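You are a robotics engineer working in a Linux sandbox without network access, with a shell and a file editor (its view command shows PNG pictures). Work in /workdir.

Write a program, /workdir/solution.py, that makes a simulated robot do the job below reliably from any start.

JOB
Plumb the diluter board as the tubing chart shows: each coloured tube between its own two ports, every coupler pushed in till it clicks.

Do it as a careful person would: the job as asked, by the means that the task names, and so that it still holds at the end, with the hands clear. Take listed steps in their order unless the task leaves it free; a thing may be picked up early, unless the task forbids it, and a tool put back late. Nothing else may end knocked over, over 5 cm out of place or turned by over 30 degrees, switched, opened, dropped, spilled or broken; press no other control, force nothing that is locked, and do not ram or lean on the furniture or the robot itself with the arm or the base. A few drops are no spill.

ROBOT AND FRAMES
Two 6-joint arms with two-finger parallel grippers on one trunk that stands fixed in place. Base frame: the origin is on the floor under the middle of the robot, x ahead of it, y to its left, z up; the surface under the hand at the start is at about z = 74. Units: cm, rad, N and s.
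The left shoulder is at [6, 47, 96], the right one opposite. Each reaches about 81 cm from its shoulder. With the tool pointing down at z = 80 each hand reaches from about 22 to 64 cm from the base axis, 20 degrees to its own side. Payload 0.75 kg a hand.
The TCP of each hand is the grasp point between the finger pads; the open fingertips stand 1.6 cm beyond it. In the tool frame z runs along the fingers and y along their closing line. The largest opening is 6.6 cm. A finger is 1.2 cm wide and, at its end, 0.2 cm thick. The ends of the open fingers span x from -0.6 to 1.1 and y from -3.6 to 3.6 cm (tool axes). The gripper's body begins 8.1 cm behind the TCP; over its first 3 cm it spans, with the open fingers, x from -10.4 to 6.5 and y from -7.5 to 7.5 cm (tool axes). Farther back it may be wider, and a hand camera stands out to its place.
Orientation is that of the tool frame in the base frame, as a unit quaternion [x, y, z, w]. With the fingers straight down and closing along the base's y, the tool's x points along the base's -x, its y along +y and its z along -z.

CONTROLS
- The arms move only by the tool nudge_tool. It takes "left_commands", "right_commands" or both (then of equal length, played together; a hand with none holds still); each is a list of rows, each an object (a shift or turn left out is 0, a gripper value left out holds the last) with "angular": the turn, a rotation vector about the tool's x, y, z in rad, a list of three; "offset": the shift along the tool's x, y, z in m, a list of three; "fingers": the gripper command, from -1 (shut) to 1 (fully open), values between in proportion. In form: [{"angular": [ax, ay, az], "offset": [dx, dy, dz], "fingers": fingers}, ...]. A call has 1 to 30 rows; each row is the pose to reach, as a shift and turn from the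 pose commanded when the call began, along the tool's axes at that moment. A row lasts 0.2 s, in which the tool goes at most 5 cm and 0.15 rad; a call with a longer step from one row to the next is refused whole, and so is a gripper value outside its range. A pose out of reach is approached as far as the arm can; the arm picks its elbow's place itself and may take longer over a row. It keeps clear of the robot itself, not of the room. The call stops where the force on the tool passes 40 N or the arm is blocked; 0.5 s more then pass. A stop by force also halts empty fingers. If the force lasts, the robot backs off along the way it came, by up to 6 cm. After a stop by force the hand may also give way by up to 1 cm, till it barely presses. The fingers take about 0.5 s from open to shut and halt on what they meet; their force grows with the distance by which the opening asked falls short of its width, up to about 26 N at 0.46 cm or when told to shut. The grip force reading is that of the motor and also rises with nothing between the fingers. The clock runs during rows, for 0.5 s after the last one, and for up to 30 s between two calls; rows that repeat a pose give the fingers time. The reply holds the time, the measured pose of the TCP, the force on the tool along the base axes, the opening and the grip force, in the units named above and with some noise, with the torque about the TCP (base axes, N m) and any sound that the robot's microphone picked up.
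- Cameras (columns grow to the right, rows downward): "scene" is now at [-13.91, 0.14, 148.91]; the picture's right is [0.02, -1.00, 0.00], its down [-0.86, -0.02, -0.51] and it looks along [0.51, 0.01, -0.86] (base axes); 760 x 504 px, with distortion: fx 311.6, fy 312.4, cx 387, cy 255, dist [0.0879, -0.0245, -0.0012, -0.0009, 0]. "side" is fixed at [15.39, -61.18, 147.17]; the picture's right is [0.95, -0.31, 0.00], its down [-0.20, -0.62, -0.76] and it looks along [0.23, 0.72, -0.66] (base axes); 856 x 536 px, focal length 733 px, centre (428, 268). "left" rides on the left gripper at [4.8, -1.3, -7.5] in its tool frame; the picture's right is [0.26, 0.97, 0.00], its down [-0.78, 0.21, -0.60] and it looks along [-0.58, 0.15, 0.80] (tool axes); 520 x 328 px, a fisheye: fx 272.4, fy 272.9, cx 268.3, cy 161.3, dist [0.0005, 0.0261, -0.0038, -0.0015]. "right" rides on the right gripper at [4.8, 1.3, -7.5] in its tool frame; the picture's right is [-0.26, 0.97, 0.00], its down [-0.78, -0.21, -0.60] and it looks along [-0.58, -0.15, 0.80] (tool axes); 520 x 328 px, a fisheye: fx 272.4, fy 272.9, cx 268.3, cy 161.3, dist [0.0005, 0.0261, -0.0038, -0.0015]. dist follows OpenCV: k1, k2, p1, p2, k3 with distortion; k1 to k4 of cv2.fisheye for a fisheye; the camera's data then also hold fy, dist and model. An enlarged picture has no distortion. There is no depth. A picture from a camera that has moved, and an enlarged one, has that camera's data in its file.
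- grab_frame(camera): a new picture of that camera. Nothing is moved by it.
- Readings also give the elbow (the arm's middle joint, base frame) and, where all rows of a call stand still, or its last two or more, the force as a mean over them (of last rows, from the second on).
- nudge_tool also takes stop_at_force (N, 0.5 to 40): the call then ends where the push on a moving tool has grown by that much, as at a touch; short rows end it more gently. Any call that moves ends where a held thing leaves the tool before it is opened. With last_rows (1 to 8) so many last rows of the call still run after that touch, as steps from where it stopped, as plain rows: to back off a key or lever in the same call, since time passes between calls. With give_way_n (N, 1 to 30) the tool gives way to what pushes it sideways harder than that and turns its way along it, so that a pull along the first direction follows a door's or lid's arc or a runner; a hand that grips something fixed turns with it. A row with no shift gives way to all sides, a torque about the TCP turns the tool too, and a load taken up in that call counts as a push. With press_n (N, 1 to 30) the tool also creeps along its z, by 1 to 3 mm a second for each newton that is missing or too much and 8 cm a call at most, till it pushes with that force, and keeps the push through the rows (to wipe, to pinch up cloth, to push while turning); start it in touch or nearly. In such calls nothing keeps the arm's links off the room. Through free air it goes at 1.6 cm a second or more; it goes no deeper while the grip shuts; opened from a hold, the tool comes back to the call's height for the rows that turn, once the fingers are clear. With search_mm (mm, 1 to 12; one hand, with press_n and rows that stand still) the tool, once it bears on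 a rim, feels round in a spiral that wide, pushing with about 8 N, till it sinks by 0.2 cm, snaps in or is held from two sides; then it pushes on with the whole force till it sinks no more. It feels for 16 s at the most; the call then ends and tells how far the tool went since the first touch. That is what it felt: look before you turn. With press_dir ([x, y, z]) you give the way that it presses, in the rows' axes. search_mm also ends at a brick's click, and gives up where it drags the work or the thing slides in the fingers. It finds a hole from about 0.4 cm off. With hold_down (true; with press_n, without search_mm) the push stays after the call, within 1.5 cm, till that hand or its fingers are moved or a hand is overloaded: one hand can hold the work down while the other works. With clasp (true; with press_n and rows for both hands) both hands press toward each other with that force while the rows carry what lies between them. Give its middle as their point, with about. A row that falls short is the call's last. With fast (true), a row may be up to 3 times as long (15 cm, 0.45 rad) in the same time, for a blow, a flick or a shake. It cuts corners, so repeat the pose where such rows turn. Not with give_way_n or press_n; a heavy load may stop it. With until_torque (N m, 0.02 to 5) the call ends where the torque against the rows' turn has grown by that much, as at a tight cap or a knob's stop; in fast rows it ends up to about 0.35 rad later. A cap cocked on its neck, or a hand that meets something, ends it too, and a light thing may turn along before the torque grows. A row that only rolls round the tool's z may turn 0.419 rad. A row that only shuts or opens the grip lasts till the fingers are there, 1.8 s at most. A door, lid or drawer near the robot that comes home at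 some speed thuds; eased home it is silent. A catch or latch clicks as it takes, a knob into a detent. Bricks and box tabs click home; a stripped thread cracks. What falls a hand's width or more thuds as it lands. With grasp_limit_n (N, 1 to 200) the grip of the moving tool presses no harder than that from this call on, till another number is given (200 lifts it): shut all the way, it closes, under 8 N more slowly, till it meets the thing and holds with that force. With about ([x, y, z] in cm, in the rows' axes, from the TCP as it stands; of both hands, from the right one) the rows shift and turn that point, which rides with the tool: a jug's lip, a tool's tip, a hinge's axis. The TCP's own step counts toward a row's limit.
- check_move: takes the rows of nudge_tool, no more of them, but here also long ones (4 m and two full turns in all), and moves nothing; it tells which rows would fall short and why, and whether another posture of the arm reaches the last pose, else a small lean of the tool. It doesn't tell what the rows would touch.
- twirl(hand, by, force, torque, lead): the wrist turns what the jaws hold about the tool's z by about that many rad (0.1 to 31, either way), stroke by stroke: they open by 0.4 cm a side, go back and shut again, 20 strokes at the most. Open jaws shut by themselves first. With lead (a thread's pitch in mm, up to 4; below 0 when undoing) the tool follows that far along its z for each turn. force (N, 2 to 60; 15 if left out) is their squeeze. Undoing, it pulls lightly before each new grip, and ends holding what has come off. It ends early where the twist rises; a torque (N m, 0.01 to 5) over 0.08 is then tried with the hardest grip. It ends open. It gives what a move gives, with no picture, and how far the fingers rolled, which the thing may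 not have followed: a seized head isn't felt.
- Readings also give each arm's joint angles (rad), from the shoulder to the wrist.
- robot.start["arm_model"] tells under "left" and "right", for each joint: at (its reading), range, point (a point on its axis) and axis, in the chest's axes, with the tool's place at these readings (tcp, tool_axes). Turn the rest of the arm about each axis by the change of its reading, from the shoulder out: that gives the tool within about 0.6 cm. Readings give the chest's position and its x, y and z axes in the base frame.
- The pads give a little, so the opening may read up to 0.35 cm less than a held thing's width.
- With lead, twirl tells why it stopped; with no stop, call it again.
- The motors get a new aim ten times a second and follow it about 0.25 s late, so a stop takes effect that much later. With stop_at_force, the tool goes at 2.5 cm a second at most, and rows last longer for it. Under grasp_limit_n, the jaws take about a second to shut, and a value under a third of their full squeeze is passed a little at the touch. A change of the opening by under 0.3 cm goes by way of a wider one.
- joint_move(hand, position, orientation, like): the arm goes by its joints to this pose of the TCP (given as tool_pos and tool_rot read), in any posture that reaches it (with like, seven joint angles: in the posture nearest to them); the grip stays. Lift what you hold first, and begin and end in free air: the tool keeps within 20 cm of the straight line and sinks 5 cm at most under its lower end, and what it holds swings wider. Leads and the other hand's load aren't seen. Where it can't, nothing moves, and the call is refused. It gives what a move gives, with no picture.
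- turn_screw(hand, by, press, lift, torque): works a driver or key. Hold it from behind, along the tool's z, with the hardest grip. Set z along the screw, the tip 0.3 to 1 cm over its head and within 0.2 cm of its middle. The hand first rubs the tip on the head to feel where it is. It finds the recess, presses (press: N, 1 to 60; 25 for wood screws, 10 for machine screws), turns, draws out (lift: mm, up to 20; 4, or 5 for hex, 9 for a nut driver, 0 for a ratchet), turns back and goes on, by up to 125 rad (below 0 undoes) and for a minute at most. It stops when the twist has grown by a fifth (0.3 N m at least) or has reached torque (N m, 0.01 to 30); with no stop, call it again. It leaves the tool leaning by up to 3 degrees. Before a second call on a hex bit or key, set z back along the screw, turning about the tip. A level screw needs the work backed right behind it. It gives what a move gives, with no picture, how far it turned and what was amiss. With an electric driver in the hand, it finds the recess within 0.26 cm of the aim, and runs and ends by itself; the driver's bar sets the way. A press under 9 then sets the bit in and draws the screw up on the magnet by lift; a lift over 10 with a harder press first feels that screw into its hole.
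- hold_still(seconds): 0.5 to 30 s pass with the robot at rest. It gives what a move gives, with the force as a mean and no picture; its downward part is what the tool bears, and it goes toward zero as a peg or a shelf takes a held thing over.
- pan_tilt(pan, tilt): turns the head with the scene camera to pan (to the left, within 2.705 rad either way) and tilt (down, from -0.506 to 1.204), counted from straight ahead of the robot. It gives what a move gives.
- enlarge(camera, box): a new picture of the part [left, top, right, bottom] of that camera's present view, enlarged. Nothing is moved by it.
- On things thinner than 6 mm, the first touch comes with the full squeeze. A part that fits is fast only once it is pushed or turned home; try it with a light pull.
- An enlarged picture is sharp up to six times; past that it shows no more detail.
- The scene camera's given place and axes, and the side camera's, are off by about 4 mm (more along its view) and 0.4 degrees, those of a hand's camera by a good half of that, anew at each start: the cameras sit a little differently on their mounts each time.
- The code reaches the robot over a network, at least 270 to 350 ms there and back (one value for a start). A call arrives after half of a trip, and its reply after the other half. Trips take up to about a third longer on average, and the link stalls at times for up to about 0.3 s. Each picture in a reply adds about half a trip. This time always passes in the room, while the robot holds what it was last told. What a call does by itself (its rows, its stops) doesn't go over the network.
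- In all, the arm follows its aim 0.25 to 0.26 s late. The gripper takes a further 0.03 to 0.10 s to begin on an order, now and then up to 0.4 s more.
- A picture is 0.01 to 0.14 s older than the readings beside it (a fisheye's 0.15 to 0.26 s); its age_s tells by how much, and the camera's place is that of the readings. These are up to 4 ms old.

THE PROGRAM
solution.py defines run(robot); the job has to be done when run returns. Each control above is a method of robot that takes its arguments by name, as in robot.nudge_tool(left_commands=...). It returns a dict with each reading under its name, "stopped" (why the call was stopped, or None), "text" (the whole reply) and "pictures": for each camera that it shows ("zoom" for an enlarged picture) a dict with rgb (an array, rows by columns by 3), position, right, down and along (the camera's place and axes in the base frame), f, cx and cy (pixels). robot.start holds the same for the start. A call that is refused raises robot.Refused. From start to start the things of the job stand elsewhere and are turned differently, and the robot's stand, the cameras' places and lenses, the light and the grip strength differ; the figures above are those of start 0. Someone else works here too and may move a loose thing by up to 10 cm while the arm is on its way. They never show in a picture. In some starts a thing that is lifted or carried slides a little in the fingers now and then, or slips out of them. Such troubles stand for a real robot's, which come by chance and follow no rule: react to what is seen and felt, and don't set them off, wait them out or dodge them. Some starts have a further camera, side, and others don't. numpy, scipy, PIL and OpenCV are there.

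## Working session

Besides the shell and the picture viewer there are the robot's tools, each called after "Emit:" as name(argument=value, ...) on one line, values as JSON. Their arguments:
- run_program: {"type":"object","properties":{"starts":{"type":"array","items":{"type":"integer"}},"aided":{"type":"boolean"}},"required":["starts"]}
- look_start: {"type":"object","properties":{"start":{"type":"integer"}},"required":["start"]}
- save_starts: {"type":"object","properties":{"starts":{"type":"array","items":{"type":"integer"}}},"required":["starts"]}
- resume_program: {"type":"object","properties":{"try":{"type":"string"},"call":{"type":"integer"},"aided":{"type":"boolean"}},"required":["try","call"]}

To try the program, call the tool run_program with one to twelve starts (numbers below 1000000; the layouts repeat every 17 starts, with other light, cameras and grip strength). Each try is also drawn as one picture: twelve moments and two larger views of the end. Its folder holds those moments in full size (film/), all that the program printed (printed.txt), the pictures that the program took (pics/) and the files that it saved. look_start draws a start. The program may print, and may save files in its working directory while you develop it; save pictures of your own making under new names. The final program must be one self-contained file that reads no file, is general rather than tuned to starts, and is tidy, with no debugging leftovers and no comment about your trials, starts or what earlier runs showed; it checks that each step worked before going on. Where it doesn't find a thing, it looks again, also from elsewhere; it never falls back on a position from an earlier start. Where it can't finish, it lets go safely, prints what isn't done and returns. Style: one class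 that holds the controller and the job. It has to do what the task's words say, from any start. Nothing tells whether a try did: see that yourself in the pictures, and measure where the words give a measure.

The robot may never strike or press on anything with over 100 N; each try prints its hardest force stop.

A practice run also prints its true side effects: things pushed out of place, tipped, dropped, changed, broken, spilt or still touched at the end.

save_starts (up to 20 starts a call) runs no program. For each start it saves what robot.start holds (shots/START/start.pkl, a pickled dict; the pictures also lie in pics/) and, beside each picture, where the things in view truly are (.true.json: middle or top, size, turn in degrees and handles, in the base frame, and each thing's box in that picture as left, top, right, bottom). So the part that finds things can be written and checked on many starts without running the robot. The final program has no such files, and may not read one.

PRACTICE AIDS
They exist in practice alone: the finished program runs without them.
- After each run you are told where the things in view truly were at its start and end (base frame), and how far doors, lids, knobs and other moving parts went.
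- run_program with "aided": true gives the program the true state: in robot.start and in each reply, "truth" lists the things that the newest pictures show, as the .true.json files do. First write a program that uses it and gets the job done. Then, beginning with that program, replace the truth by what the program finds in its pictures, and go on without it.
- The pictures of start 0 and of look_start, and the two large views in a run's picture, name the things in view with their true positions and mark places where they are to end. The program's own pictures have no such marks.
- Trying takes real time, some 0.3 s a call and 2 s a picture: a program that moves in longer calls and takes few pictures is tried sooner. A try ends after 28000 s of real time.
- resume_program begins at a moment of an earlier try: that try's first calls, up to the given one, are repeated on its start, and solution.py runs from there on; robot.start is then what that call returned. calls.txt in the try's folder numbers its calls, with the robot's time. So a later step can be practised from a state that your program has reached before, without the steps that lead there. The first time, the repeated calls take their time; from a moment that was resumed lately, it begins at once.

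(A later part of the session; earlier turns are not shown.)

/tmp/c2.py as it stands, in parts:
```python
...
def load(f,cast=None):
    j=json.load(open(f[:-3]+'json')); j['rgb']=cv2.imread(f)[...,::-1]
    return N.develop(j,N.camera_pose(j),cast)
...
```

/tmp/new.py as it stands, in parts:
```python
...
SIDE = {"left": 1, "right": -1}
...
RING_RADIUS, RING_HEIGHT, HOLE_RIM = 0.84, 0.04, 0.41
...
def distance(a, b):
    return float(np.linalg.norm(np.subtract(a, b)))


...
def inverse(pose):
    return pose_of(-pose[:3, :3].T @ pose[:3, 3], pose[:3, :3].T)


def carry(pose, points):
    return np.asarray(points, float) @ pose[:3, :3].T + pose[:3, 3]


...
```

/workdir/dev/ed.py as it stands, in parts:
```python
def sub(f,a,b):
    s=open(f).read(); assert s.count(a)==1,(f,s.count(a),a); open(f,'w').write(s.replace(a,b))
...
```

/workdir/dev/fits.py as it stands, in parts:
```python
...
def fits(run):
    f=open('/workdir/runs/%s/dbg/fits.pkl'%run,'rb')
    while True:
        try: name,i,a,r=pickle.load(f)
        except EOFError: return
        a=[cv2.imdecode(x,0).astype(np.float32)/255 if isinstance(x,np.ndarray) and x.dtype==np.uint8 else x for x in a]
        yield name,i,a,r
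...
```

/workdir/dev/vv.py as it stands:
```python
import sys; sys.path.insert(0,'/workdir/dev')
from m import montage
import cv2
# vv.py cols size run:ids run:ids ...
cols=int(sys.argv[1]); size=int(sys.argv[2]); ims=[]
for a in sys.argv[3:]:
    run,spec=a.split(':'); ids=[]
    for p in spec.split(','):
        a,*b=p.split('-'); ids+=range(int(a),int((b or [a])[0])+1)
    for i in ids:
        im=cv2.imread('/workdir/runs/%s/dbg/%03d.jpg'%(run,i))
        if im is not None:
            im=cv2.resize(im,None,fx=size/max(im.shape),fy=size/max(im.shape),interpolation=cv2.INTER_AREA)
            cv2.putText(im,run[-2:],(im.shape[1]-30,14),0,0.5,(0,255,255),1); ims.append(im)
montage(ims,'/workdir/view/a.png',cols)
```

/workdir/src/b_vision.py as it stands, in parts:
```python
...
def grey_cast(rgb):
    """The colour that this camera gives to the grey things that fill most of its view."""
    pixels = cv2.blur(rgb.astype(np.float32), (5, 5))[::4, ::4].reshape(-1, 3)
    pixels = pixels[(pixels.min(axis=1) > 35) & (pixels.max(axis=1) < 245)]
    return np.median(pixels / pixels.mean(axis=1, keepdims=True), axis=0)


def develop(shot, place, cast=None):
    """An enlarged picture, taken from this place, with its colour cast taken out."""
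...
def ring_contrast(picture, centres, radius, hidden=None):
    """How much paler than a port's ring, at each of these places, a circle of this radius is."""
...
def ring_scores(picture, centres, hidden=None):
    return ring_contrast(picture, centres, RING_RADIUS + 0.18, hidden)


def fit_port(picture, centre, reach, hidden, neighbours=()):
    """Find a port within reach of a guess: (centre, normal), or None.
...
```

```bash
cd /workdir && python dev/s.py 020,021,022,023,024,025,026,027 2>/dev/null | grep -v "L H \[snap\]$" | grep -v "putdown$" | cut -c1-170 | head -220
```

```text
===== 020_start0
231 #109 green 3.1 r a52 -13,-20>filter out h80: [DROP at 4,-8,83 19/19] DELIVER-FAIL
874.4 END 10 seated
===== 020_start1
47 #19 blue 5.4 l a52 -23,13>splitter A h-70: [DROP at 3,21,83 43/43] DELIVER-FAIL
327 #139 green 3.4 r a52 -9,-22>filter out h70: [DROP at 4,-8,83 20/20] DELIVER-FAIL
553 #236 black 2.6 l a52 -18,-1>capillary out h-10: [DROP at -14,1,81 12/23] DELIVER-FAIL
596 #256 black 1.2 l a52 -15,5>capillary out h-80: PICK-FAIL
783 #327 yellow 2.0 r a52 -15,-31>mixer B h90: [DROP at -22,-27,80 14/40] DELIVER-FAIL
991 #415 red 2.2 l a52 -14,22>splitter B h-90: [DROP at -12,22,79 12/42] DELIVER-FAIL
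1148.6 END 10 seated
===== 020_start3
353 #164 black 9.2 l a52 -14,2>capillary out h-80: PICK-FAIL
763 #320 red 1.3 l a52 -8,3>capillary in h10: [DROP at -8,5,80 9/25] DELIVER-FAIL
848.5 END 10 seated
===== 020_start4
614 #246 black 1.9 r a52 -15,-31>mixer A h80: [DROP at -2,-24,81 36/49] DELIVER-FAIL
745 #305 black 4.9 r a52 -1,-25>mixer A h50: NOT-SEEN
907 #369 red 1.9 l a52 -18,22>splitter B h-100: L L L H [snap] [UNSEATED {'splitter B'}]
1238 #524 red 10.8 l a90 -2,13>-23,22 h110: NOT-SEEN
1343 #546 red 9.2 l a52 -5,12>splitter B h0: putdown [stopped in row 9 (left hand): the force on the tool passed its limit a]
1431 #572 red 16.8 l a52 -5,12>-23,22 h113: putdown [stopped in row 12 (left hand): the force on the tool passed its limit ]
1533 #599 red 21.8 l a52 -5,12>-23,22 h113: putdown [stopped in row 12 (left hand): the force on the tool passed its limit ]
1638 #630 red 26.8 l a52 -5,12>-23,22 h112: putdown [pop]
1817 #698 red 0.7 l a52 -23,17>capillary in h10: [DROP at -11,13,82 27/36] DELIVER-FAIL
1920.2 END 10 seated
===== 020_start6
102 #45 blue 1.1 l a52 -12,5>filter in h10: [DROP at -2,6,81 19/27] DELIVER-FAIL
210 #94 green 4.7 l a52 -18,23>valve in h-90: [DROP at -20,11,79 9/26] DELIVER-FAIL
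618 #284 red 7.8 l a52 -14,-18>capillary in h40: L H [snap] SEARCH
750 #336 red NOPLAN: NOT-SEEN SEARCH
796 #353 red NOPLAN: NOT-SEEN
863 #378 yellow 3.2 r a52 -15,-30>mixer B h100: [DROP at -3,-21,83 26/26] DELIVER-FAIL
995 #437 yellow 1.6 l a52 -11,-3>valve out h-20: L H [snap] SEARCH
1098 #482 red NOPLAN: NOT-SEEN SEARCH
1144 #499 red NOPLAN: NOT-SEEN SEARCH
1190 #517 red NOPLAN: NOT-SEEN
1189.8 END 9 seated
===== 020_start7
48 #21 blue 10.2 r a52 -12,-28>filter in h70: [DROP at -3,-11,81 28/50] DELIVER-FAIL
407 #171 black 3.6 r a52 -26,-20>mixer A h80: [DROP at 3,-21,83 46/46] DELIVER-FAIL
913.6 END 10 seated
===== 020_start10
196 #90 green 6.5 l a52 -14,23>valve in h-80: [DROP at -5,-2,83 48/48] DELIVER-FAIL
294 #127 green 13.3 l a52 -17,22>valve in h-20: PICK-FAIL
327 #136 green 15.8 l a52 -17,22>valve in h-20: PICK-FAIL
360 #145 green 18.3 l a52 -17,22>valve in h-20: PICK-FAIL [left hand out of reach, approached as far as the arm can: row 4 (row 4]
400 #158 green 20.0 l a52 -17,22>valve in h-20: [stopped in row 6 (left hand): the force on the tool passed its limit a] PICK-FAIL [left hand out of reach, approached as 
492 #194 black 1.3 l a52 -18,-0>capillary out h-80: [DROP at -6,2,83 41/41] DELIVER-FAIL
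622 #248 black 0.9 l a52 -14,1>capillary out h-10: NOT-SEEN
646 #255 black 0.9 l a52 -14,1>capillary out h-10: NOT-SEEN
1216 #482 green 39.0 l a52 -9,13>-22,-4 h-0: NOT-SEEN
1331 #497 green 38.3 l a52 -9,13>-22,-4 h-0: NOT-SEEN
1442 #512 green 38.6 l a52 -9,13>-22,-4 h-0: NOT-SEEN
1556 #529 green 38.6 l a52 -9,13>-22,-4 h-0: NOT-SEEN
1672 #546 green 38.6 l a52 -9,13>-22,-4 h-0: NOT-SEEN
1782 #564 green 39.0 l a52 -9,13>-22,-4 h-0: NOT-SEEN
1886 #579 green 39.0 l a52 -9,13>-22,-4 h-0: NOT-SEEN
1996 #594 green 38.5 l a52 -9,13>-22,-4 h-0: NOT-SEEN
2106 #609 green 38.7 l a52 -9,13>-22,-4 h-0: NOT-SEEN
2214.2 END 9 seated
===== 020_start13
379 #180 black 0.8 r a52 -17,-5>capillary out h0: PICK-FAIL
408 #193 black 0.9 r a52 -21,-2>capillary out h0: [DROP at -12,1,81 23/35] DELIVER-FAIL
878.5 END 10 seated
===== 021_start6
763.7 END 8 seated
===== 022_start10
1330 #505 green 50.5 l a70 -5,15>-22,-4 h-0: [stopped in row 7 (left hand): the force on the tool passed its limit a] PICK-FAIL
1436 #528 green 48.7 l a70 -5,15>-22,-4 h-0: [stopped in row 6 (left hand): the force on the tool passed its limit a] PICK-FAIL
1500 #544 green 48.5 l a70 -6,15>-22,-4 h-0: [stopped in row 7 (left hand): the force on the tool passed its limit a] PICK-FAIL
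1562.9 END 9 seated
===== 023_start10
294 #127 green 13.3 l a52 -17,22>valve in h-20: [stopped in row 3 (left hand): the held thing left the tool stopped in ] DELIVER-FAIL
344.5 END 2 seated
===== 024_start4
969.5 END 7 seated
===== 025_start4
 [UNSEATED {'splitter B'}]
Traceback (most recent call last):
  File "solution.py", line 1785, in run
    try: (DEV_RUN(P) if 'DEV_RUN' in globals() else P.run())
          ~~~~~~~^^^
  File "solution.py", line 1801, in DEV_RUN
    P.survey(); P.loose['red']=sorted(P.loose['red'],key=lambda c:-c[0][2])[:1]; P.advance('red',P.plan('red')); return
                                                                                                 ~~~~~~^^^^^^^
  File "solution.py", line 1396, in plan
    plans = [plugging or self.plan_plugging(colour, self.loose[colour])]
                         ~~~~~~~~~~~~~~~~~~^^^^^^^^^^^^^^^^^^^^^^^^^^^^
  File "solution.py", line 1376, in plan_plugging
    options += [dict(option, cost=option["cost"] + cost) for option in self.deliveries(
                                                                       ~~~~~~~~~~~~~~~^
  File "solution.py", line 1291, in deliveries
    for cost, final in self.pluggings(hand, colour, name, held, routes[0][2]):
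                       ~~~~~~~~~~~~~~^^^^^^^^^^^^^^^^^^^^^^^^^^^^^^^^^^^^^^^^
  File "solution.py", line 1257, in pluggings
    cost += self.crowding(hand, poses, PICK_OPENING, tubes)
            ~~~~~~~~~~~~~^^^^^^^^^^^^^^^^^^^^^^^^^^^^^^^^^^
  File "solution.py", line 1196, in crowding
    near = gripper_tree(opening).query([carry(inverse(pose), tubes) for pose in poses],
           ~~~~~~~~~~~~~~~~~~~~~~~~~~~^^^^^^^^^^^^^^^^^^^^^^^^^^^^^^^^^^^^^^^^^^^^^^^^^
  File "scipy/spatial/_ckdtree.pyx", line 794, in scipy.spatial._ckdtree.cKDTree.query
ValueError: 'x' must be finite, check for nan or inf values


1024.5 END 6 seated
===== 026_start101
813.1 END 10 seated
===== 026_start102
713.4 END 10 seated
===== 026_start103
755.4 END 10 seated
===== 026_start104
763.8 END 10 seated
===== 026_start105
729.7 END 10 seated
===== 026_start106
980.1 END 10 seated
===== 026_start107
877.6 END 10 seated
===== 026_start108
750.9 END 10 seated
===== 026_start109
877.0 END 10 seated
===== 026_start110
1012.8 END 10 seated
===== 026_start111
783.1 END 10 seated
===== 026_start112
969.3 END 10 seated
===== 027_start113
434 #182 black 0.7 l a52 -14,7>capillary out h-80: [DROP at -10,6,79 13/42] DELIVER-FAIL
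541 #231 yellow 12.1 r a90 -10,-11>-19,-31 h-102: [stopped in row 7 (right hand): the force on the tool passed its limit ] PICK-FAIL
617 #256 yellow 12.1 r a90 -10,-11>-19,-31 h-102: putdown [stopped in row 4 (right hand): the held thing left the tool stopped in]
721 #283 yellow 1.9 r a52 -23,-31>mixer B h90: [DROP at -8,-23,82 34/43] DELIVER-FAIL
964 #376 red 2.2 l a52 -14,23>splitter B h-90: [DROP at -5,22,82 35/40] DELIVER-FAIL
1137.3 END 10 seated
===== 027_start114
47 #19 blue 6.0 l a52 -23,12>splitter A h-70: [DROP at -15,23,80 19/43] DELIVER-FAIL
706 #327 yellow 1.3 r a52 -9,-3>valve out h-10: [DROP at -6,-12,83 14/14] DELIVER-FAIL
960.3 END 10 seated
===== 027_start115
112 #54 blue 0.8 l a52 -12,18>splitter A h0: [DROP at -9,18,80 6/17] DELIVER-FAIL
427 #208 black 0.8 r a52 -21,-2>capillary out h0: [DROP at -15,1,81 23/45] DELIVER-FAIL
629 #302 red 3.9 l a52 -23,23>splitter B h-100: [DROP at -5,21,82 25/28] DELIVER-FAIL
787 #378 yellow 6.8 r a70 -10,-14>-19,-18 h-107: putdown [stopped in row 4 (right hand): the held thing left the tool stopped in]
840 #396 yellow 11.2 r a52 -10,-14>mixer B h80: [stopped in row 4 (right hand): the held thing left the tool stopped in] DELIVER-FAIL
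1027.4 END 10 seated
===== 027_start116
113 #54 blue 0.8 l a52 -4,25>splitter A h-70: [DROP at -0,22,81 15/22] DELIVER-FAIL
402 #191 black 7.4 r a52 -27,-20>mixer A h90: [right hand out of reach, approached as far as the arm can: row 4 (row ] [right hand out of reach, approached as far as the 
595 #275 black 1.1 r a52 -16,-1>capillary out h10: [DROP at -11,0,80 15/29] DELIVER-FAIL
905 #414 red 2.6 l a52 -23,23>splitter B h-100: [DROP at -4,21,82 25/27] DELIVER-FAIL
1071.9 END 10 seated
===== 027_start117
615 #269 yellow 1.5 r a52 -9,-3>valve out h-10: [DROP at -8,-6,80 8/17] DELIVER-FAIL
877.0 END 10 seated
===== 027_start118
338 #168 black 5.5 r a52 -27,-19>mixer A h90: [right hand out of reach, approached as far as the arm can: row 3 (row ] [right hand out of reach, approached as far as the 
919.2 END 10 seated
===== 027_start121
638 #291 red 2.3 l a52 -22,23>splitter B h-100: [DROP at -3,21,83 27/27] DELIVER-FAIL
821.8 END 10 seated
===== 027_start124
179 #66 blue 3.2 l a52 -12,5>filter in h0: [DROP at 1,6,83 16/18] DELIVER-FAIL
475 #209 black 2.1 r a52 -27,-18>mixer A h70: [DROP at -6,-16,82 35/47] DELIVER-FAIL
663 #305 black 1.2 r a52 -5,-27>mixer A h80: [DROP at 2,-21,82 28/30] DELIVER-FAIL
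808 #362 yellow 1.8 r a52 -16,-31>mixer B h90: [DROP at -3,-21,83 40/40] DELIVER-FAIL
965 #422 red 1.5 l a52 -9,3>capillary in h10: [DROP at -7,10,82 12/14] DELIVER-FAIL
1116 #494 yellow 1.7 r a52 -9,-2>valve out h-10: [DROP at -9,-3,81 4/18] DELIVER-FAIL
1210.8 END 10 seated
===== 027_start126
610 #267 red 1.0 l a52 -9,3>capillary in h20: [DROP at -6,10,82 19/20] DELIVER-FAIL
753 #322 yellow 1.6 r a52 -15,-26>mixer B h100: [DROP at -3,-21,83 41/41] DELIVER-FAIL
927.5 END 10 seated
===== 027_start127
389 #169 green 10.1 r a52 -15,11>filter out h70: [DROP at -3,-11,83 40/48] DELIVER-FAIL
504 #221 black 2.1 r a52 -28,-22>mixer A h70: [DROP at -10,-13,81 29/46] DELIVER-FAIL
723 #319 yellow 11.7 r a70 -10,-14>-19,-25 h-102: putdown [stopped in row 4 (right hand): the held thing left the tool stopped in]
774 #333 yellow 11.5 r a52 -10,-14>mixer B h90: [stopped in row 4 (right hand): the held thing left the tool stopped in] DELIVER-FAIL
1003 #416 red 5.5 l a52 -24,22>splitter B h-90: [DROP at -6,18,82 22/25] DELIVER-FAIL
1042 #433 red 24.9 l a52 -10,-1>capillary in h0: [stopped in row 3 (left hand): the held thing left the tool stopped in ] DELIVER-FAIL
1084 #447 red 26.5 l a52 -10,-1>capillary in h30: [stopped in row 4 (left hand): the held thing left the tool stopped in ] DELIVER-FAIL
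1252.5 END 10 seated
===== 027_start128
370 #156 black 3.1 l a52 -27,20>capillary out h-80: [DROP at -8,4,82 38/42] DELIVER-FAIL
567 #244 yellow 12.1 r a115 -10,-9>-15,-31 h86: putdown [stopped in row 3 (right hand): the held thing left the tool stopped in]
628 #264 yellow 12.8 l a52 -14,16>valve out h-30: [DROP at -10,-0,81 22/35] DELIVER-FAIL
678 #280 yellow 17.5 r a52 -10,-22>mixer B h80: [stopped in row 4 (right hand): the held thing left the tool stopped in] DELIVER-FAIL
1154.8 END 10 seated
===== 027_start129
47 #19 blue 4.5 l a52 -23,17>splitter A h-80: [DROP at -5,23,82 33/44] DELIVER-FAIL
295 #135 green 3.6 r a52 -9,-22>filter out h70: [DROP at 3,-12,83 20/24] DELIVER-FAIL
515 #232 black 1.5 l a52 -19,0>capillary out h-10: [DROP at -17,0,80 9/33] DELIVER-FAIL
786 #344 yellow 1.8 r a52 -9,-2>valve out h-10: [DROP at -7,-9,81 12/16] DELIVER-FAIL
1036 #451 red 1.3 l a52 -9,3>capillary in h10: [DROP at -9,5,80 9/23] DELIVER-FAIL
1135.0 END 10 seated
```

```bash
cd /workdir && cat dev/env.py dev/fits.py dev/ed.py dev/drop.py dev/m.py; cat dev/r21.py; cat dev/st.py; ls -la dev/*.pkl; for f in dev/f5.py dev/f6.py dev/q7.py dev/q8.py dev/sv8.py; do echo "## $f"; cat $f | cut -c1-220; done
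```

```text
import sys,glob,time,pickle; sys.path.insert(0,'/workdir/dev')
for f in sorted(glob.glob('/workdir/src/*.py')): exec(compile(open(f).read(),f,'exec'))
from logs import *
from m import montage
np.set_printoptions(precision=2, suppress=True, linewidth=200)
def T(s,h): return pose_of(s[h+'_tool_pos'],Rotation.from_quat(s[h+'_tool_rot']).as_matrix())
def bgr(p): return np.ascontiguousarray((np.clip(p['rgb']/max(0.3,np.percentile(p['rgb'],99)),0,1)**0.85*255).astype(np.uint8)[...,::-1])
def dots(im,p,P,c=(255,0,255),r=1):
    for u in project(p,np.reshape(P,(-1,3))): cv2.circle(im,tuple(np.round(u*16).astype(int)),int(r*16),c,-1,cv2.LINE_AA,4)
exec(open('/workdir/dev/j1.py').read().split("if __name__")[0])
def pic(run,i):
    lens,png,place,cast,truth,rd,drift,board=pickle.load(open('/workdir/runs/%s/dbg/%03d.pkl'%(run,i),'rb'))
    p=develop(dict(lens,rgb=cv2.imdecode(png,1)),place,cast); p.update(id=i,truth=truth,rd=rd,drift=drift,board=board); return p
def fits(run):
    f=open('/workdir/runs/%s/dbg/fits.pkl'%run,'rb')
    while True:
        try: name,i,a,r=pickle.load(f)
        except EOFError: return
        a=[cv2.imdecode(x,0).astype(np.float32)/255 if isinstance(x,np.ndarray) and x.dtype==np.uint8 else x for x in a]
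        yield name,i,a,r
def toolof(p):
    h=min(SIDE,key=lambda h:distance(p['rd'][h+'_tool_pos'],p['eye'])); return h,shifted(T(p['rd'],h),-p['drift'][h])
def crop(im,p,P,half,scale):
    u=project(p,P); M=np.float32([[scale,0,half*scale-u[0]*scale],[0,scale,half*scale-u[1]*scale]])
    return cv2.warpAffine(im,M,(2*half*scale,2*half*scale),flags=cv2.INTER_CUBIC),M
def sub(f,a,b):
    s=open(f).read(); assert s.count(a)==1,(f,s.count(a),a); open(f,'w').write(s.replace(a,b))
G,V,C,J=['/workdir/src/%s.py'%n for n in('a_geom','b_vision','c_plan','d_job')]

# ---- dev: simulated drops
_D = {'rng': None, 'in': False, 'done': {}}
_deliver0, _follow0 = Plumber.deliver, Plumber.follow
def deliver(self, hand, colour, other):
    if _D['rng'] is None: _D['rng'] = np.random.default_rng(int(abs(self.board[0, 3] * 1e4)) + SEED)
    key = (colour, len(self.open_ports(colour)))
    _D['in'] = key not in _D['done'] and _D['rng'].random() < PDROP
    _D['done'][key] = 1
    try: return _deliver0(self, hand, colour, other)
    finally: _D['in'] = False
def follow(self, hand, path, opening=None):
    if _D['in']:
        _D['in'] = False
        k = max(2, int(len(path) * min(1, _D['rng'].uniform(0.25, 1.15))))
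        _follow0(self, hand, path[:k])
        note('!! DROP at', '%.0f,%.0f,%.0f' % tuple(carry(inverse(self.board), carry(self.tool(hand), self.held[0]))), '%d/%d' % (k, len(path)))
        self.grip(hand, 3.0); self.call('hold_still', seconds=1.0)
        self.held = (self.held[0] * 0 + FINGER_CORNER, self.held[1])
        return False
    return _follow0(self, hand, path, opening)
Plumber.deliver, Plumber.follow = deliver, follow
SEED, PDROP = 2, 0.25
import sys,cv2,numpy as np
def montage(fs,out,cols,scale=1,crop=None):
    ims=[]
    for f in fs:
        im=cv2.imread(f) if isinstance(f,str) else f
        if crop: im=im[crop[1]:crop[3],crop[0]:crop[2]]
        im=cv2.resize(im,None,fx=scale,fy=scale,interpolation=cv2.INTER_CUBIC if scale>1 else cv2.INTER_AREA)
        ims.append(im)
    h=max(i.shape[0] for i in ims);w=max(i.shape[1] for i in ims)
    rows=(len(ims)+cols-1)//cols
    M=np.zeros((rows*h,cols*w,3),np.uint8)
    for k,i in enumerate(ims):
        M[k//cols*h:k//cols*h+i.shape[0],k%cols*w:k%cols*w+i.shape[1]]=i
    cv2.imwrite(out,M)
def DEV_RUN(P):
    out=[]; rng=np.random.default_rng(int(P.readings['left_tool_pos'][0]*100))
    def jm(hand,pose):
        r=P.call('joint_move',hand=hand,position=list(pose[:3,3]),orientation=list(Rotation.from_matrix(pose[:3,:3]).as_quat()),like=list(P.readings[hand+'_joint angles']))
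        P.command[hand]=pose
    def rec(hand,kind):
        out.append((hand,kind,joints_for(hand,P.command[hand]),joints_for(hand,P.tool(hand)),P.lead[hand].copy()))
    for hand in SIDE:
        jm(hand,P.tool(hand)); rec(hand,'jm'); P.park(hand); rec(hand,'park')
    for hand in SIDE:
        n=0
        while n<9:
            pos=np.array([rng.uniform(26,52),SIDE[hand]*rng.uniform(-8,32),rng.uniform(90,93)]); h=rng.uniform(-np.pi,np.pi); d=rng.uniform(0.5,1.0)
            g=pose_of(pos,axes(np.sin(d)*level(h)-np.cos(d)*UP,level(h) if rng.random()<0.5 else -level(h)))
            if P.strain(hand,[g,shifted(g,-3*UP)])>1.5: continue
            n+=1
            first,last=P.joints(hand,P.tool(hand)),P.joints(hand,g); cnt=int(np.abs(last-first).max()/0.09)+12
            P.follow(hand,[tool_at(hand,first+(last-first)*s) for s in np.linspace(0,1,cnt)[1:]]); rec(hand,'far')
            for sh in (-3*UP,3*UP):
                g=shifted(g,sh); path=straight(P.tool(hand),g,0.6); P.follow(hand,path); rec(hand,'down' if sh[2]<0 else 'up')
        P.park(hand); rec(hand,'park')
    pickle.dump(out,open('sag.pkl','wb'))
exec(open('/workdir/dev/env.py').read())
def state(run,n):
    d='/workdir/runs/%s/'%run; P=Plumber.__new__(Plumber); f=open(d+'states.pkl','rb')
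    while True:
        k,st=pickle.load(f)
        if k==n: break
    P.lenses=pickle.load(open(d+'lenses.pkl','rb'))
    class R: start=dict(st['readings'],pictures=P.lenses)
    P.__init__(R()); P.__dict__.update(st); return P
def B(P,p): return carry(inverse(P.board),p)
def show(P,o):
    if o['cost']==np.inf: return 'NOPLAN'
    b=lambda p:'%.0f,%.0f'%tuple(B(P,carry(p,o['held'][0]))[:2])
    return '%.1f %s a%.0f %s>%s h%.0f'%(o['cost'],o['hand'][0],np.degrees(angle_between(o['held'][1],UP)),b(o['start']),o['port'] or b(o['final']),np.degrees(heading_of(o['final'][:3,2])))
-rw-r--r-- 1 agent agent    640 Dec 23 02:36 dev/overviews.pkl
-rw-r--r-- 1 agent agent 787797 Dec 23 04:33 dev/ports.pkl
## dev/f5.py
exec(open('/workdir/dev/fits.py').read())
# refit all logged coupler fits under the present code, show the weak ones
ims=[]; allq=[]
for run in sys.argv[1].split(','):
    done=set()
    for name,i,a,r in fits(run):
        if name!='coupler' or i in done: continue
        done.add(i); p=pic(run,i); t0=time.time(); h,t=toolof(p); held=p['rd'][h+'_grip_width']<1.7
        if held:
            c=carry(inverse(t),a[1])*[1,0,1]; x=unit(a[2]@t[:3,:3]*[1,0,1]); a=[a[0],carry(t,c),t[:3,:3]@x,1.0,0.4,a[5],t[:3,1]]
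        n=fit_coupler(p,*a); allq.append(n[2:])
        if held and len(sys.argv)>3: c=carry(inverse(t),n[0]); x=n[1]@t[:3,:3]; print('   ',i,a[0],'tip',c+TIP*x,'ang %.1f %.1f'%(np.degrees(np.arctan2(x[0],x[2])),np.degrees(x[1])),'%.2f %.2f'%n[2:])
        if n[3]<float(sys.argv[2]):
            print(run,i,a[0],'reach',a[3],'old %.2f %.2f new %.2f %.2f'%(*r[2:4],*n[2:4]),'%.1fs'%(time.time()-t0))
            im=bgr(p); dots(im,p,silhouette(p['eye'],n[0],n[1],True)[0],r=1.6); cv2.putText(im,'%s %d'%(run[9:],i),(5,30),0,1,(0,255,255),2); ims.append(cv2.resize(im,None,fx=260/max(im.shape),fy=260/max(im.shape),interp
print(len(allq),np.percentile(allq,[5,10,25,50],axis=0).T)
if ims: montage(ims[:30],'/workdir/view/a.png',6)
## dev/f6.py
exec(open('/workdir/dev/fits.py').read())
# in-hand series: refit every in-hand picture from the series' first guess, report angles
import pickle
for a in sys.argv[2:]: exec(a)
tot=[]
for run in sys.argv[1].split(','):
    done=set(); series=[]; last=None
    for name,i,a,r in fits(run):
        if name!='coupler' or i in done: continue
        done.add(i)
        if len(a)<7: last=None; continue
        p=pic(run,i); h,t=toolof(p)
        if last is None: series.append((a[0],i,[])); last=moved(inverse(t),a[1:3])
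        n=fit_coupler(p,a[0],*moved(t,last),0.6,0.25,a[5],t[:3,1]); c,x=moved(inverse(t),n[:2])
        series[-1][2].append((np.degrees(np.arctan2(x[0],x[2])),n[3]))
    for col,i,s in series:
        print(run[4:],col,i,' '.join('%.1f(%d)'%(a,q*100) for a,q in s)); A=np.array(s)[:,0]; tot+=list(np.abs(A-np.median(A)))
print('dev',np.percentile(tot,[50,75,90,95]),'>2.5:',np.mean(np.array(tot)>2.5))
## dev/q7.py
import re,glob,sys,collections
c=collections.Counter()
for f in sorted(sum([glob.glob('/workdir/runs/%s*/trace.txt'%p) for p in sys.argv[1].split(',')],[])):
    on=False
    for l in open(f):
        if '> calibrate' in l: on=True; n=0; s=''
        elif '< calibrate' in l:
            on=False; c[(n,'True' in l)]+=1
            if n>2: print(f,n,l.strip(),s)
        elif on and 'fit_port' in l: n+=1; s+=' N' if 'NONE' in l else ' y'
        elif on and 'fit_fingers' in l: s+=' F'+l.split(', ')[-1].strip()
print(c)
## dev/q8.py
import sys,glob,pickle,numpy as np
sys.path.insert(0,'/workdir')
import importlib.util
sp=importlib.util.spec_from_file_location('S','/workdir/dev/solution_028.py'); S=importlib.util.module_from_spec(sp); sp.loader.exec_module(S)
from scipy.spatial.transform import Rotation
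rows=[]
for d in sorted(sum([glob.glob('/workdir/runs/%s_*/'%r) for r in sys.argv[1:]],[])):
    st=[]
    try:
        f=open(d+'states.pkl','rb')
        while True: st.append(pickle.load(f)[1])
    except (EOFError,FileNotFoundError): pass
    for i in range(1,len(st)):
        new=set(st[i]['seated'])-set(st[i-1]['seated'])
        if not new: continue
        name=new.pop(); col=st[i]['seated'][name]
        if sum(c==col for c in st[i]['seated'].values())!=1: continue
        R=st[i]['readings']; hand=min(('left','right'),key=lambda h:R[h+'_grip_width'])
        z=Rotation.from_quat(R[hand+'_tool_rot']).as_matrix()[:,2]
        B=S.inverse(st[i]['board']); P=np.array(S.PORTS[name])
        before=[S.carry(B,c[0])[:2] for c in st[i]['loose'][col]]
        pred=S.carry(B,st[i+1]['loose'][col][0][0])[:2]; act=None
        for j in range(i+2,len(st)):
            L=st[j]['loose'][col]
            if not L: break
            a=S.carry(B,L[0][0])[:2]
            if np.linalg.norm(a-pred)>1e-6: act=a; break
        if act is None: print(d[-14:],col,name,'not seen'); continue
        b=lambda p:np.degrees(np.arctan2(*(p-P)[::-1]))
        rows.append((d[-14:-1],col,name,hand[0],np.degrees(np.arctan2(z[1],z[0])),b(pred),b(act),np.linalg.norm(act-P),act,before))
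pickle.dump(rows,open('/tmp/ends.pkl','wb'))
np.set_printoptions(precision=0,suppress=True)
W=lambda a:(a+180)%360-180
for r in sorted(rows,key=lambda r:(r[2],r[3],r[4])):
    if r[1] in('blue',) or r[8][0]>-9: print('%s %-6s %-13s %s head %4.0f pred %4.0f act %4.0f (err %4.0f) r %2.0f at'%(*r[:7],W(r[6]-r[5]),r[7]),r[8],'from',*r[9])
print(len(rows))
## dev/sv8.py
exec(open('/workdir/dev/sv3.py').read().split("if __name__")[0])
class R: pass
k,n=int(sys.argv[1]),int(sys.argv[2]); t0=time.time(); N=0; low=[]
for run,i in pickle.load(open('/workdir/dev/overviews.pkl','rb'))[k::n]:
    p=pic(run,i); seated,loose=state(p); r=R(); r.start=pickle.load(open('/workdir/shots/0/start.pkl','rb'))
    P=Plumber(r); P.chart=CH; P.board=p['board']; P.seated=dict(seated); P.scene_look=lambda *a:p; P.survey(); N+=1
    if P.seated!=seated: print(run,i,'UNSEATED',set(seated)-set(P.seated))
    for name,col in seated.items():
        seat=P.port(name,SEATED_Z); low.append(sample(likeness(p,col,distance(seat,p['eye'])),project(p, seat + 0.9 * UP + scattered([0.4, 0.4, 0.6], 100))[None]).mean())
    for col in COLOURS:
        d=[min([distance(c,t) for t in loose[col]],default=99) for c,_ in P.loose[col]]
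        if len(d)!=len(loose[col]) or max(d,default=0)>1.5: print(run,i,col,np.array(d),len(loose[col]),[carry(inverse(P.board),c).round(0) for c,_ in P.loose[col]],[carry(inverse(P.board),c).round(0) for c in loose[col]
print((time.time()-t0)/N,np.sort(low)[:8])
```

```bash
cd /workdir && cat > dev/c1.py <<'E'
exec(open('/workdir/dev/fits.py').read())
# cast used by each hand camera against the median over its pictures of the table
for d in sorted(sum([glob.glob('/workdir/runs/%s_*'%r) for r in sys.argv[1].split(',')],[])):
    run=d.split('/')[-1]; out={'left':[],'right':[]}; used={}
    for f in sorted(glob.glob(d+'/dbg/[0-9]*.pkl')):
        lens,png,place,cast,truth,rd,drift,board=pickle.load(open(f,'rb'))
        if place[2,3]>140 or board is None: continue
        h=min(SIDE,key=lambda h:distance(rd[h+'_tool_pos'],place[:3,3])); used[h]=cast
        if rd[h+'_grip_width']>4.5 and carry(inverse(board),rd[h+'_tool_pos'])[0]<-14 and len(out[h])<4:
            out[h].append(grey_cast(cv2.imdecode(png,1)))
    print(run,*['%s used %s table %s ratio %s'%(h[0],used[h],np.median(out[h],0),used[h]/np.median(out[h],0)) for h in SIDE if out[h]])
E
python dev/c1.py 026,027,033
```

```text
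026_start101 l used [1.07 1.04 0.89] table [1.03 1.03 0.94] ratio [1.04 1.01 0.94] r used [1.03 1.04 0.93] table [1.01 1.04 0.95] ratio [1.02 1.   0.98]
026_start102 l used [0.96 1.01 1.03] table [0.95 1.01 1.04] ratio [1.01 1.   0.99] r used [0.98 1.02 1.01] table [0.95 1.01 1.04] ratio [1.03 1.01 0.97]
026_start103 l used [1.15 1.03 0.82] table [0.99 1.   1.  ] ratio [1.15 1.02 0.82] r used [0.97 1.03 1.  ] table [0.92 1.02 1.06] ratio [1.05 1.01 0.94]
026_start104 l used [1.11 1.05 0.83] table [0.96 1.02 1.02] ratio [1.17 1.03 0.82] r used [1.09 1.04 0.88] table [0.99 1.02 0.99] ratio [1.1  1.01 0.89]
026_start105 l used [1.   1.03 0.98] table [0.97 1.02 1.01] ratio [1.03 1.   0.97] r used [1.   1.03 0.97] table [0.97 1.02 1.  ] ratio [1.02 1.   0.97]
026_start106 l used [1.01 1.03 0.97] table [1.   1.02 0.97] ratio [1.   1.   0.99] r used [1.1  1.04 0.86] table [0.97 1.02 1.01] ratio [1.13 1.02 0.86]
026_start107 l used [0.96 1.   1.04] table [0.95 1.   1.05] ratio [1.01 1.   0.99] r used [1.14 1.01 0.86] table [1.02 1.   0.98] ratio [1.12 1.01 0.87]
026_start108 l used [1.05 1.02 0.93] table [1.05 1.02 0.94] ratio [1.01 1.   0.99] r used [1.08 1.02 0.91] table [1.04 1.02 0.94] ratio [1.04 1.01 0.96]
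026_start109 l used [1.   1.03 0.97] table [0.97 1.02 1.01] ratio [1.03 1.01 0.96] r used [1.08 1.04 0.88] table [1.01 1.04 0.96] ratio [1.07 1.01 0.92]
026_start110 l used [1.   1.02 0.99] table [0.97 1.01 1.02] ratio [1.03 1.   0.97] r used [0.98 1.03 1.  ] table [0.93 1.02 1.05] ratio [1.05 1.01 0.96]
026_start111 l used [0.94 1.02 1.05] table [0.93 1.02 1.05] ratio [1.01 1.   1.  ] r used [1.01 1.03 0.97] table [0.95 1.02 1.03] ratio [1.06 1.01 0.94]
026_start112 l used [1.   1.02 0.98] table [0.99 1.02 0.99] ratio [1.01 1.   0.99] r used [1.13 1.03 0.84] table [0.98 1.02 1.01] ratio [1.16 1.01 0.83]
027_start113 l used [1.05 1.02 0.93] table [1.01 1.02 0.97] ratio [1.04 1.   0.97] r used [1.13 1.02 0.85] table [1.01 1.02 0.97] ratio [1.11 1.01 0.88]
027_start114 l used [1.11 1.05 0.84] table [0.95 1.02 1.03] ratio [1.17 1.03 0.81] r used [1.1  1.01 0.89] table [1.01 1.01 0.98] ratio [1.08 1.01 0.91]
027_start115 l used [1.09 1.05 0.85] table [0.95 1.03 1.02] ratio [1.14 1.02 0.84] r used [1.02 1.04 0.94] table [1.   1.04 0.97] ratio [1.03 1.   0.98]
027_start116 l used [1.06 1.03 0.92] table [1.02 1.02 0.96] ratio [1.05 1.01 0.95] r used [1.03 1.03 0.94] table [0.99 1.02 0.98] ratio [1.04 1.   0.96]
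027_start117 l used [0.97 1.04 0.98] table [0.96 1.04 1.  ] ratio [1.01 1.   0.99] r used [1.07 1.05 0.88] table [1.02 1.05 0.94] ratio [1.05 1.01 0.94]
027_start118 l used [1.04 1.   0.96] table [1.01 1.   0.99] ratio [1.03 1.   0.97] r used [1.03 1.01 0.96] table [1.   1.01 0.99] ratio [1.03 1.   0.96]
027_start121 l used [1.04 1.02 0.94] table [0.98 1.02 1.  ] ratio [1.06 1.   0.94] r used [1.19 1.03 0.77] table [1.04 1.02 0.95] ratio [1.15 1.01 0.82]
027_start124 l used [1.03 1.03 0.95] table [0.99 1.03 0.98] ratio [1.04 1.   0.97] r used [1.06 1.03 0.92] table [1.02 1.03 0.95] ratio [1.04 1.   0.97]
027_start126 l used [1.06 1.03 0.91] table [0.95 1.02 1.03] ratio [1.11 1.01 0.88] r used [1.02 1.02 0.96] table [0.99 1.02 0.99] ratio [1.03 1.   0.97]
027_start127 l used [1.04 0.99 0.98] table [1.01 0.98 1.01] ratio [1.03 1.   0.98] r used [0.99 1.   1.01] table [0.96 1.   1.04] ratio [1.03 1.01 0.97]
027_start128 l used [0.9  1.03 1.08] table [0.89 1.03 1.08] ratio [1.01 1.   0.99] r used [1.03 1.02 0.95] table [0.97 1.02 1.01] ratio [1.06 1.01 0.94]
027_start129 l used [1.02 1.01 0.98] table [1.01 1.   0.99] ratio [1.01 1.   0.99] r used [1.16 1.02 0.81] table [1.02 1.   0.97] ratio [1.14 1.01 0.84]
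033_start68004 l used [0.98 1.02 1.  ] table [0.97 1.02 1.01] ratio [1.01 1.   0.99] r used [1.13 1.05 0.82] table [0.98 1.03 0.99] ratio [1.15 1.02 0.83]
033_start68011 l used [1.02 1.   0.98] table [1.01 1.   0.99] ratio [1.01 1.   1.  ] r used [1.13 1.02 0.84] table [0.99 1.   1.01] ratio [1.15 1.01 0.84]
```

```bash
cd /workdir && python dev/vv.py 4 400 033_start68004:3-10
```

```text
(no output)
```

View /workdir/view/a.png

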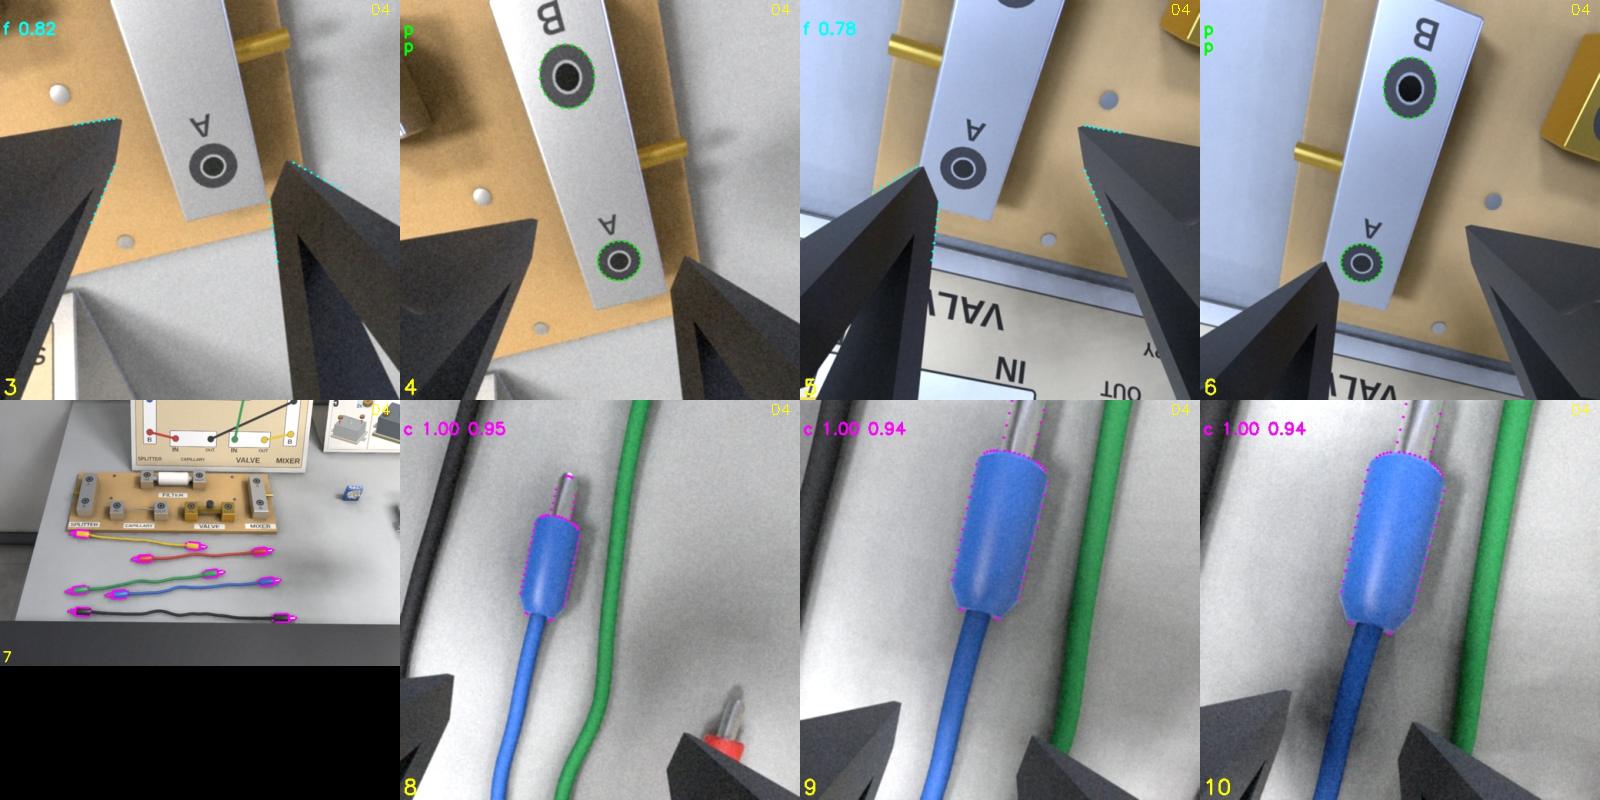

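```bash
cd /workdir && cp -r src src_v10 && cat > dev/c2.py <<'E'
exec(open('/workdir/dev/fits.py').read())
def newcast(rgb,lo,hi):
    pixels = cv2.blur(rgb.astype(np.float32), (5, 5))[::4, ::4].reshape(-1, 3)
    pixels = pixels[(pixels.min(axis=1) > 35) & (pixels.max(axis=1) < 245)]
    tints = pixels / pixels.mean(axis=1, keepdims=True)
    order=np.argsort(tints[:,2]-tints[:,0])
    return np.median(tints[order[int(lo*len(order)):int(hi*len(order))]], axis=0)
data=[]; T={}
for d in sorted(sum([glob.glob('/workdir/runs/%s_*'%r) for r in sys.argv[1].split(',')],[])):
    run=d.split('/')[-1]; out={'left':[],'right':[],'scene':[]}; first={}
    for f in sorted(glob.glob(d+'/dbg/[0-9]*.pkl')):
        lens,png,place,cast,truth,rd,drift,board=pickle.load(open(f,'rb'))
        h='scene' if place[2,3]>140 else min(SIDE,key=lambda h:distance(rd[h+'_tool_pos'],place[:3,3])); first.setdefault(h,png)
        if h=='scene':
            if not out[h]: out[h].append(cast)
        elif rd[h+'_grip_width']>4.5 and carry(inverse(board),rd[h+'_tool_pos'])[0]<-14 and len(out[h])<4:
            out[h].append(grey_cast(cv2.imdecode(png,1)))
    for h in first:
        if out[h]: data.append((run,h,cv2.imdecode(first[h],1),np.median(out[h],0)))
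for lo,hi in ((0,1),(0.5,1),(0.6,0.9),(0.6,1),(0.7,0.95),(0.8,1)):
    for sc in (0,1):
        r=np.array([newcast(im,lo,hi)/t for run,h,im,t in data if (h=='scene')==sc]); e=r[:,0]-r[:,2]
        print(lo,hi,'scene' if sc else 'hand',len(e),'r-b',np.percentile(e,[0,5,50,95,100]),'g',np.percentile(r[:,1],[0,100]))
E
python dev/c2.py 018,019,020,026,027,033
```

```text
0 1 hand 86 r-b [0.01 0.01 0.07 0.33 0.36] g [1.   1.03]
0 1 scene 43 r-b [0. 0. 0. 0. 0.] g [1. 1.]
0.5 1 hand 86 r-b [-0.03 -0.    0.02  0.04  0.04] g [0.99 1.  ]
0.5 1 scene 43 r-b [-0.05 -0.04 -0.02 -0.02 -0.02] g [0.99 1.  ]
0.6 0.9 hand 86 r-b [-0.03 -0.    0.02  0.04  0.04] g [0.99 1.  ]
0.6 0.9 scene 43 r-b [-0.05 -0.04 -0.02 -0.02 -0.02] g [0.99 1.  ]
0.6 1 hand 86 r-b [-0.04 -0.01  0.01  0.03  0.03] g [0.99 1.  ]
0.6 1 scene 43 r-b [-0.05 -0.05 -0.03 -0.02 -0.02] g [0.99 1.  ]
0.7 0.95 hand 86 r-b [-0.05 -0.01  0.01  0.02  0.03] g [0.99 1.  ]
0.7 0.95 scene 43 r-b [-0.06 -0.05 -0.03 -0.02 -0.02] g [0.99 1.  ]
0.8 1 hand 86 r-b [-0.06 -0.03 -0.    0.01  0.02] g [0.98 1.  ]
0.8 1 scene 43 r-b [-0.06 -0.06 -0.04 -0.03 -0.03] g [0.99 1.  ]
```

```bash
cd /workdir && python - <<'E'
exec(open('dev/ed.py').read())
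sub(V,'''    """The colour that this camera gives to the grey things that fill most of its view."""
    pixels = cv2.blur(rgb.astype(np.float32), (5, 5))[::4, ::4].reshape(-1, 3)
    pixels = pixels[(pixels.min(axis=1) > 35) & (pixels.max(axis=1) < 245)]
    return np.median(pixels / pixels.mean(axis=1, keepdims=True), axis=0)
''','''    """The colour that this camera gives to grey things, which are bluer than board and chart."""
    pixels = cv2.blur(rgb.astype(np.float32), (5, 5))[::4, ::4].reshape(-1, 3)
    pixels = pixels[(pixels.min(axis=1) > 35) & (pixels.max(axis=1) < 245)]
    tints = pixels / pixels.mean(axis=1, keepdims=True)
    blueness = tints[:, 2] - tints[:, 0]
    return np.median(tints[blueness >= np.median(blueness)], axis=0)
''')
E
cat >> dev/fits.py <<'E'
_CAST={}
def recast(run,i):
    """the logged picture, developed with the cast that the present code would have found"""
    if run not in _CAST:
        c=_CAST[run]={}
        for f in sorted(glob.glob('/workdir/runs/%s/dbg/[0-9]*.pkl'%run))[:14]:
            lens,png,place,cast,truth,rd,drift,board=pickle.load(open(f,'rb'))
            h='scene' if place[2,3]>140 else min(SIDE,key=lambda h:distance(rd[h+'_tool_pos'],place[:3,3]))
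            if h not in c: c[h]=grey_cast(cv2.imdecode(png,1))
    lens,png,place,cast,truth,rd,drift,board=pickle.load(open('/workdir/runs/%s/dbg/%03d.pkl'%(run,i),'rb'))
    h='scene' if place[2,3]>140 else min(SIDE,key=lambda h:distance(rd[h+'_tool_pos'],place[:3,3]))
    p=develop(dict(lens,rgb=cv2.imdecode(png,1)),place,_CAST[run].get(h,cast)); p.update(id=i,truth=truth,rd=rd,drift=drift,board=board); return p
def runs_of(spec): return [d.split('/')[-1] for p in spec.split(',') for d in sorted(glob.glob('/workdir/runs/'+p+('' if '_' in p else '_*')))]
E
cat > dev/c3.py <<'E'
exec(open('/workdir/dev/fits.py').read())
# refit logged port fits with the present code and cast
k,n=int(sys.argv[2]),int(sys.argv[3]); out=[]; t0=time.time()
for run in runs_of(sys.argv[1])[k::n]:
    for name,i,a,r in fits(run):
        if name!='port': continue
        p=recast(run,i); f=fit_port(p,*a); q=None
        if f is not None: q=(ring_scores(p,f[0][None],a[2])[0],ring_contrast(p,f[0][None],HOLE_RIM,a[2])[0])
        out.append((run,i,a[0],a[1],r,f,q))
        if (f is None) or (r is None) or distance(f[0][:2],r[0][:2])>0.25: print(run,i,'reach',a[1],'old',r and r[0]-a[0],'new',f and f[0]-a[0],q and np.array(q),flush=True)
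pickle.dump(out,open('/tmp/ports%d.pkl'%k,'wb')); print(len(out),time.time()-t0)
E
(OMP_NUM_THREADS=1 python dev/c3.py 033,026,027,020 0 2 > /tmp/o0 &  OMP_NUM_THREADS=1 python dev/c3.py 033,026,027,020 1 2 > /tmp/o1; wait); cat /tmp/o0 /tmp/o1
```

```text
033_start68004 42 reach 3.0 old None new [-0.72 -0.56 -0.23] [0.79 0.53]
033_start68004 43 reach 3.0 old None new [-0.72 -0.58 -0.29] [0.74 0.41]
033_start68004 44 reach 3.0 old None new [-0.73 -0.56 -0.25] [0.8  0.53]
033_start68004 45 reach 3.0 old None new [-0.74 -0.59 -0.38] [0.66 0.49]
026_start109 38 reach 3.0 old None new None None
026_start109 40 reach 0.6 old None new None None
026_start111 41 reach 3.0 old None new None None
026_start111 61 reach 3.0 old None new None None
027_start115 49 reach 3.0 old None new None None
027_start115 59 reach 3.0 old None new None None
027_start115 111 reach 3.0 old None new None None
027_start128 116 reach 3.0 old None new None None
020_start10 12 reach 0.6 old None new None None
020_start10 122 reach 3.0 old None new None None
020_start6 125 reach 3.0 old None new None None
930 67.28770470619202
026_start102 77 reach 0.5 old None new [-0.02  0.12 -0.06] [0.96 0.05]
026_start106 54 reach 3.0 old None new None None
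026_start106 87 reach 3.0 old None new None None
026_start106 88 reach 3.0 old None new None None
026_start106 89 reach 3.0 old None new None None
026_start110 6 reach 0.6 old None new None None
026_start110 44 reach 0.6 old None new [-0.    0.09 -0.03] [0.89 0.03]
026_start110 45 reach 1.6 old None new [ 0.01  0.1  -0.06] [0.9  0.08]
026_start112 127 reach 3.0 old None new None None
027_start127 86 reach 0.6 old None new None None
027_start127 87 reach 1.6 old None new None None
027_start129 35 reach 3.0 old None new None None
027_start129 37 reach 0.6 old None new None None
027_start129 57 reach 3.0 old None new None None
027_start129 80 reach 3.0 old None new None None
020_start13 41 reach 3.0 old None new None None
020_start13 42 reach 3.0 old [-2.22  0.34 -1.4 ] new None None
020_start4 49 reach 0.5 old None new None None
020_start4 117 reach 3.0 old [-0.72 -5.58 -0.79] new None None
020_start4 152 reach 3.0 old [-1.14  0.71  0.05] new [-0.01  0.35 -0.68] [0.6  0.18]
020_start4 220 reach 3.0 old None new None None
020_start7 6 reach 0.6 old None new None None
1003 72.32839894294739
```

```bash
cd /workdir && python dev/vv.py 6 310 026_start109:38,40 026_start111:41,61 027_start115:49,59,111 027_start128:116 026_start106:54,87,88,89 026_start110:6 026_start112:127 027_start127:86,87 027_start129:35,37,57,80 020_start13:41,42 020_start4:117,152
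```

```text
(no output)
```

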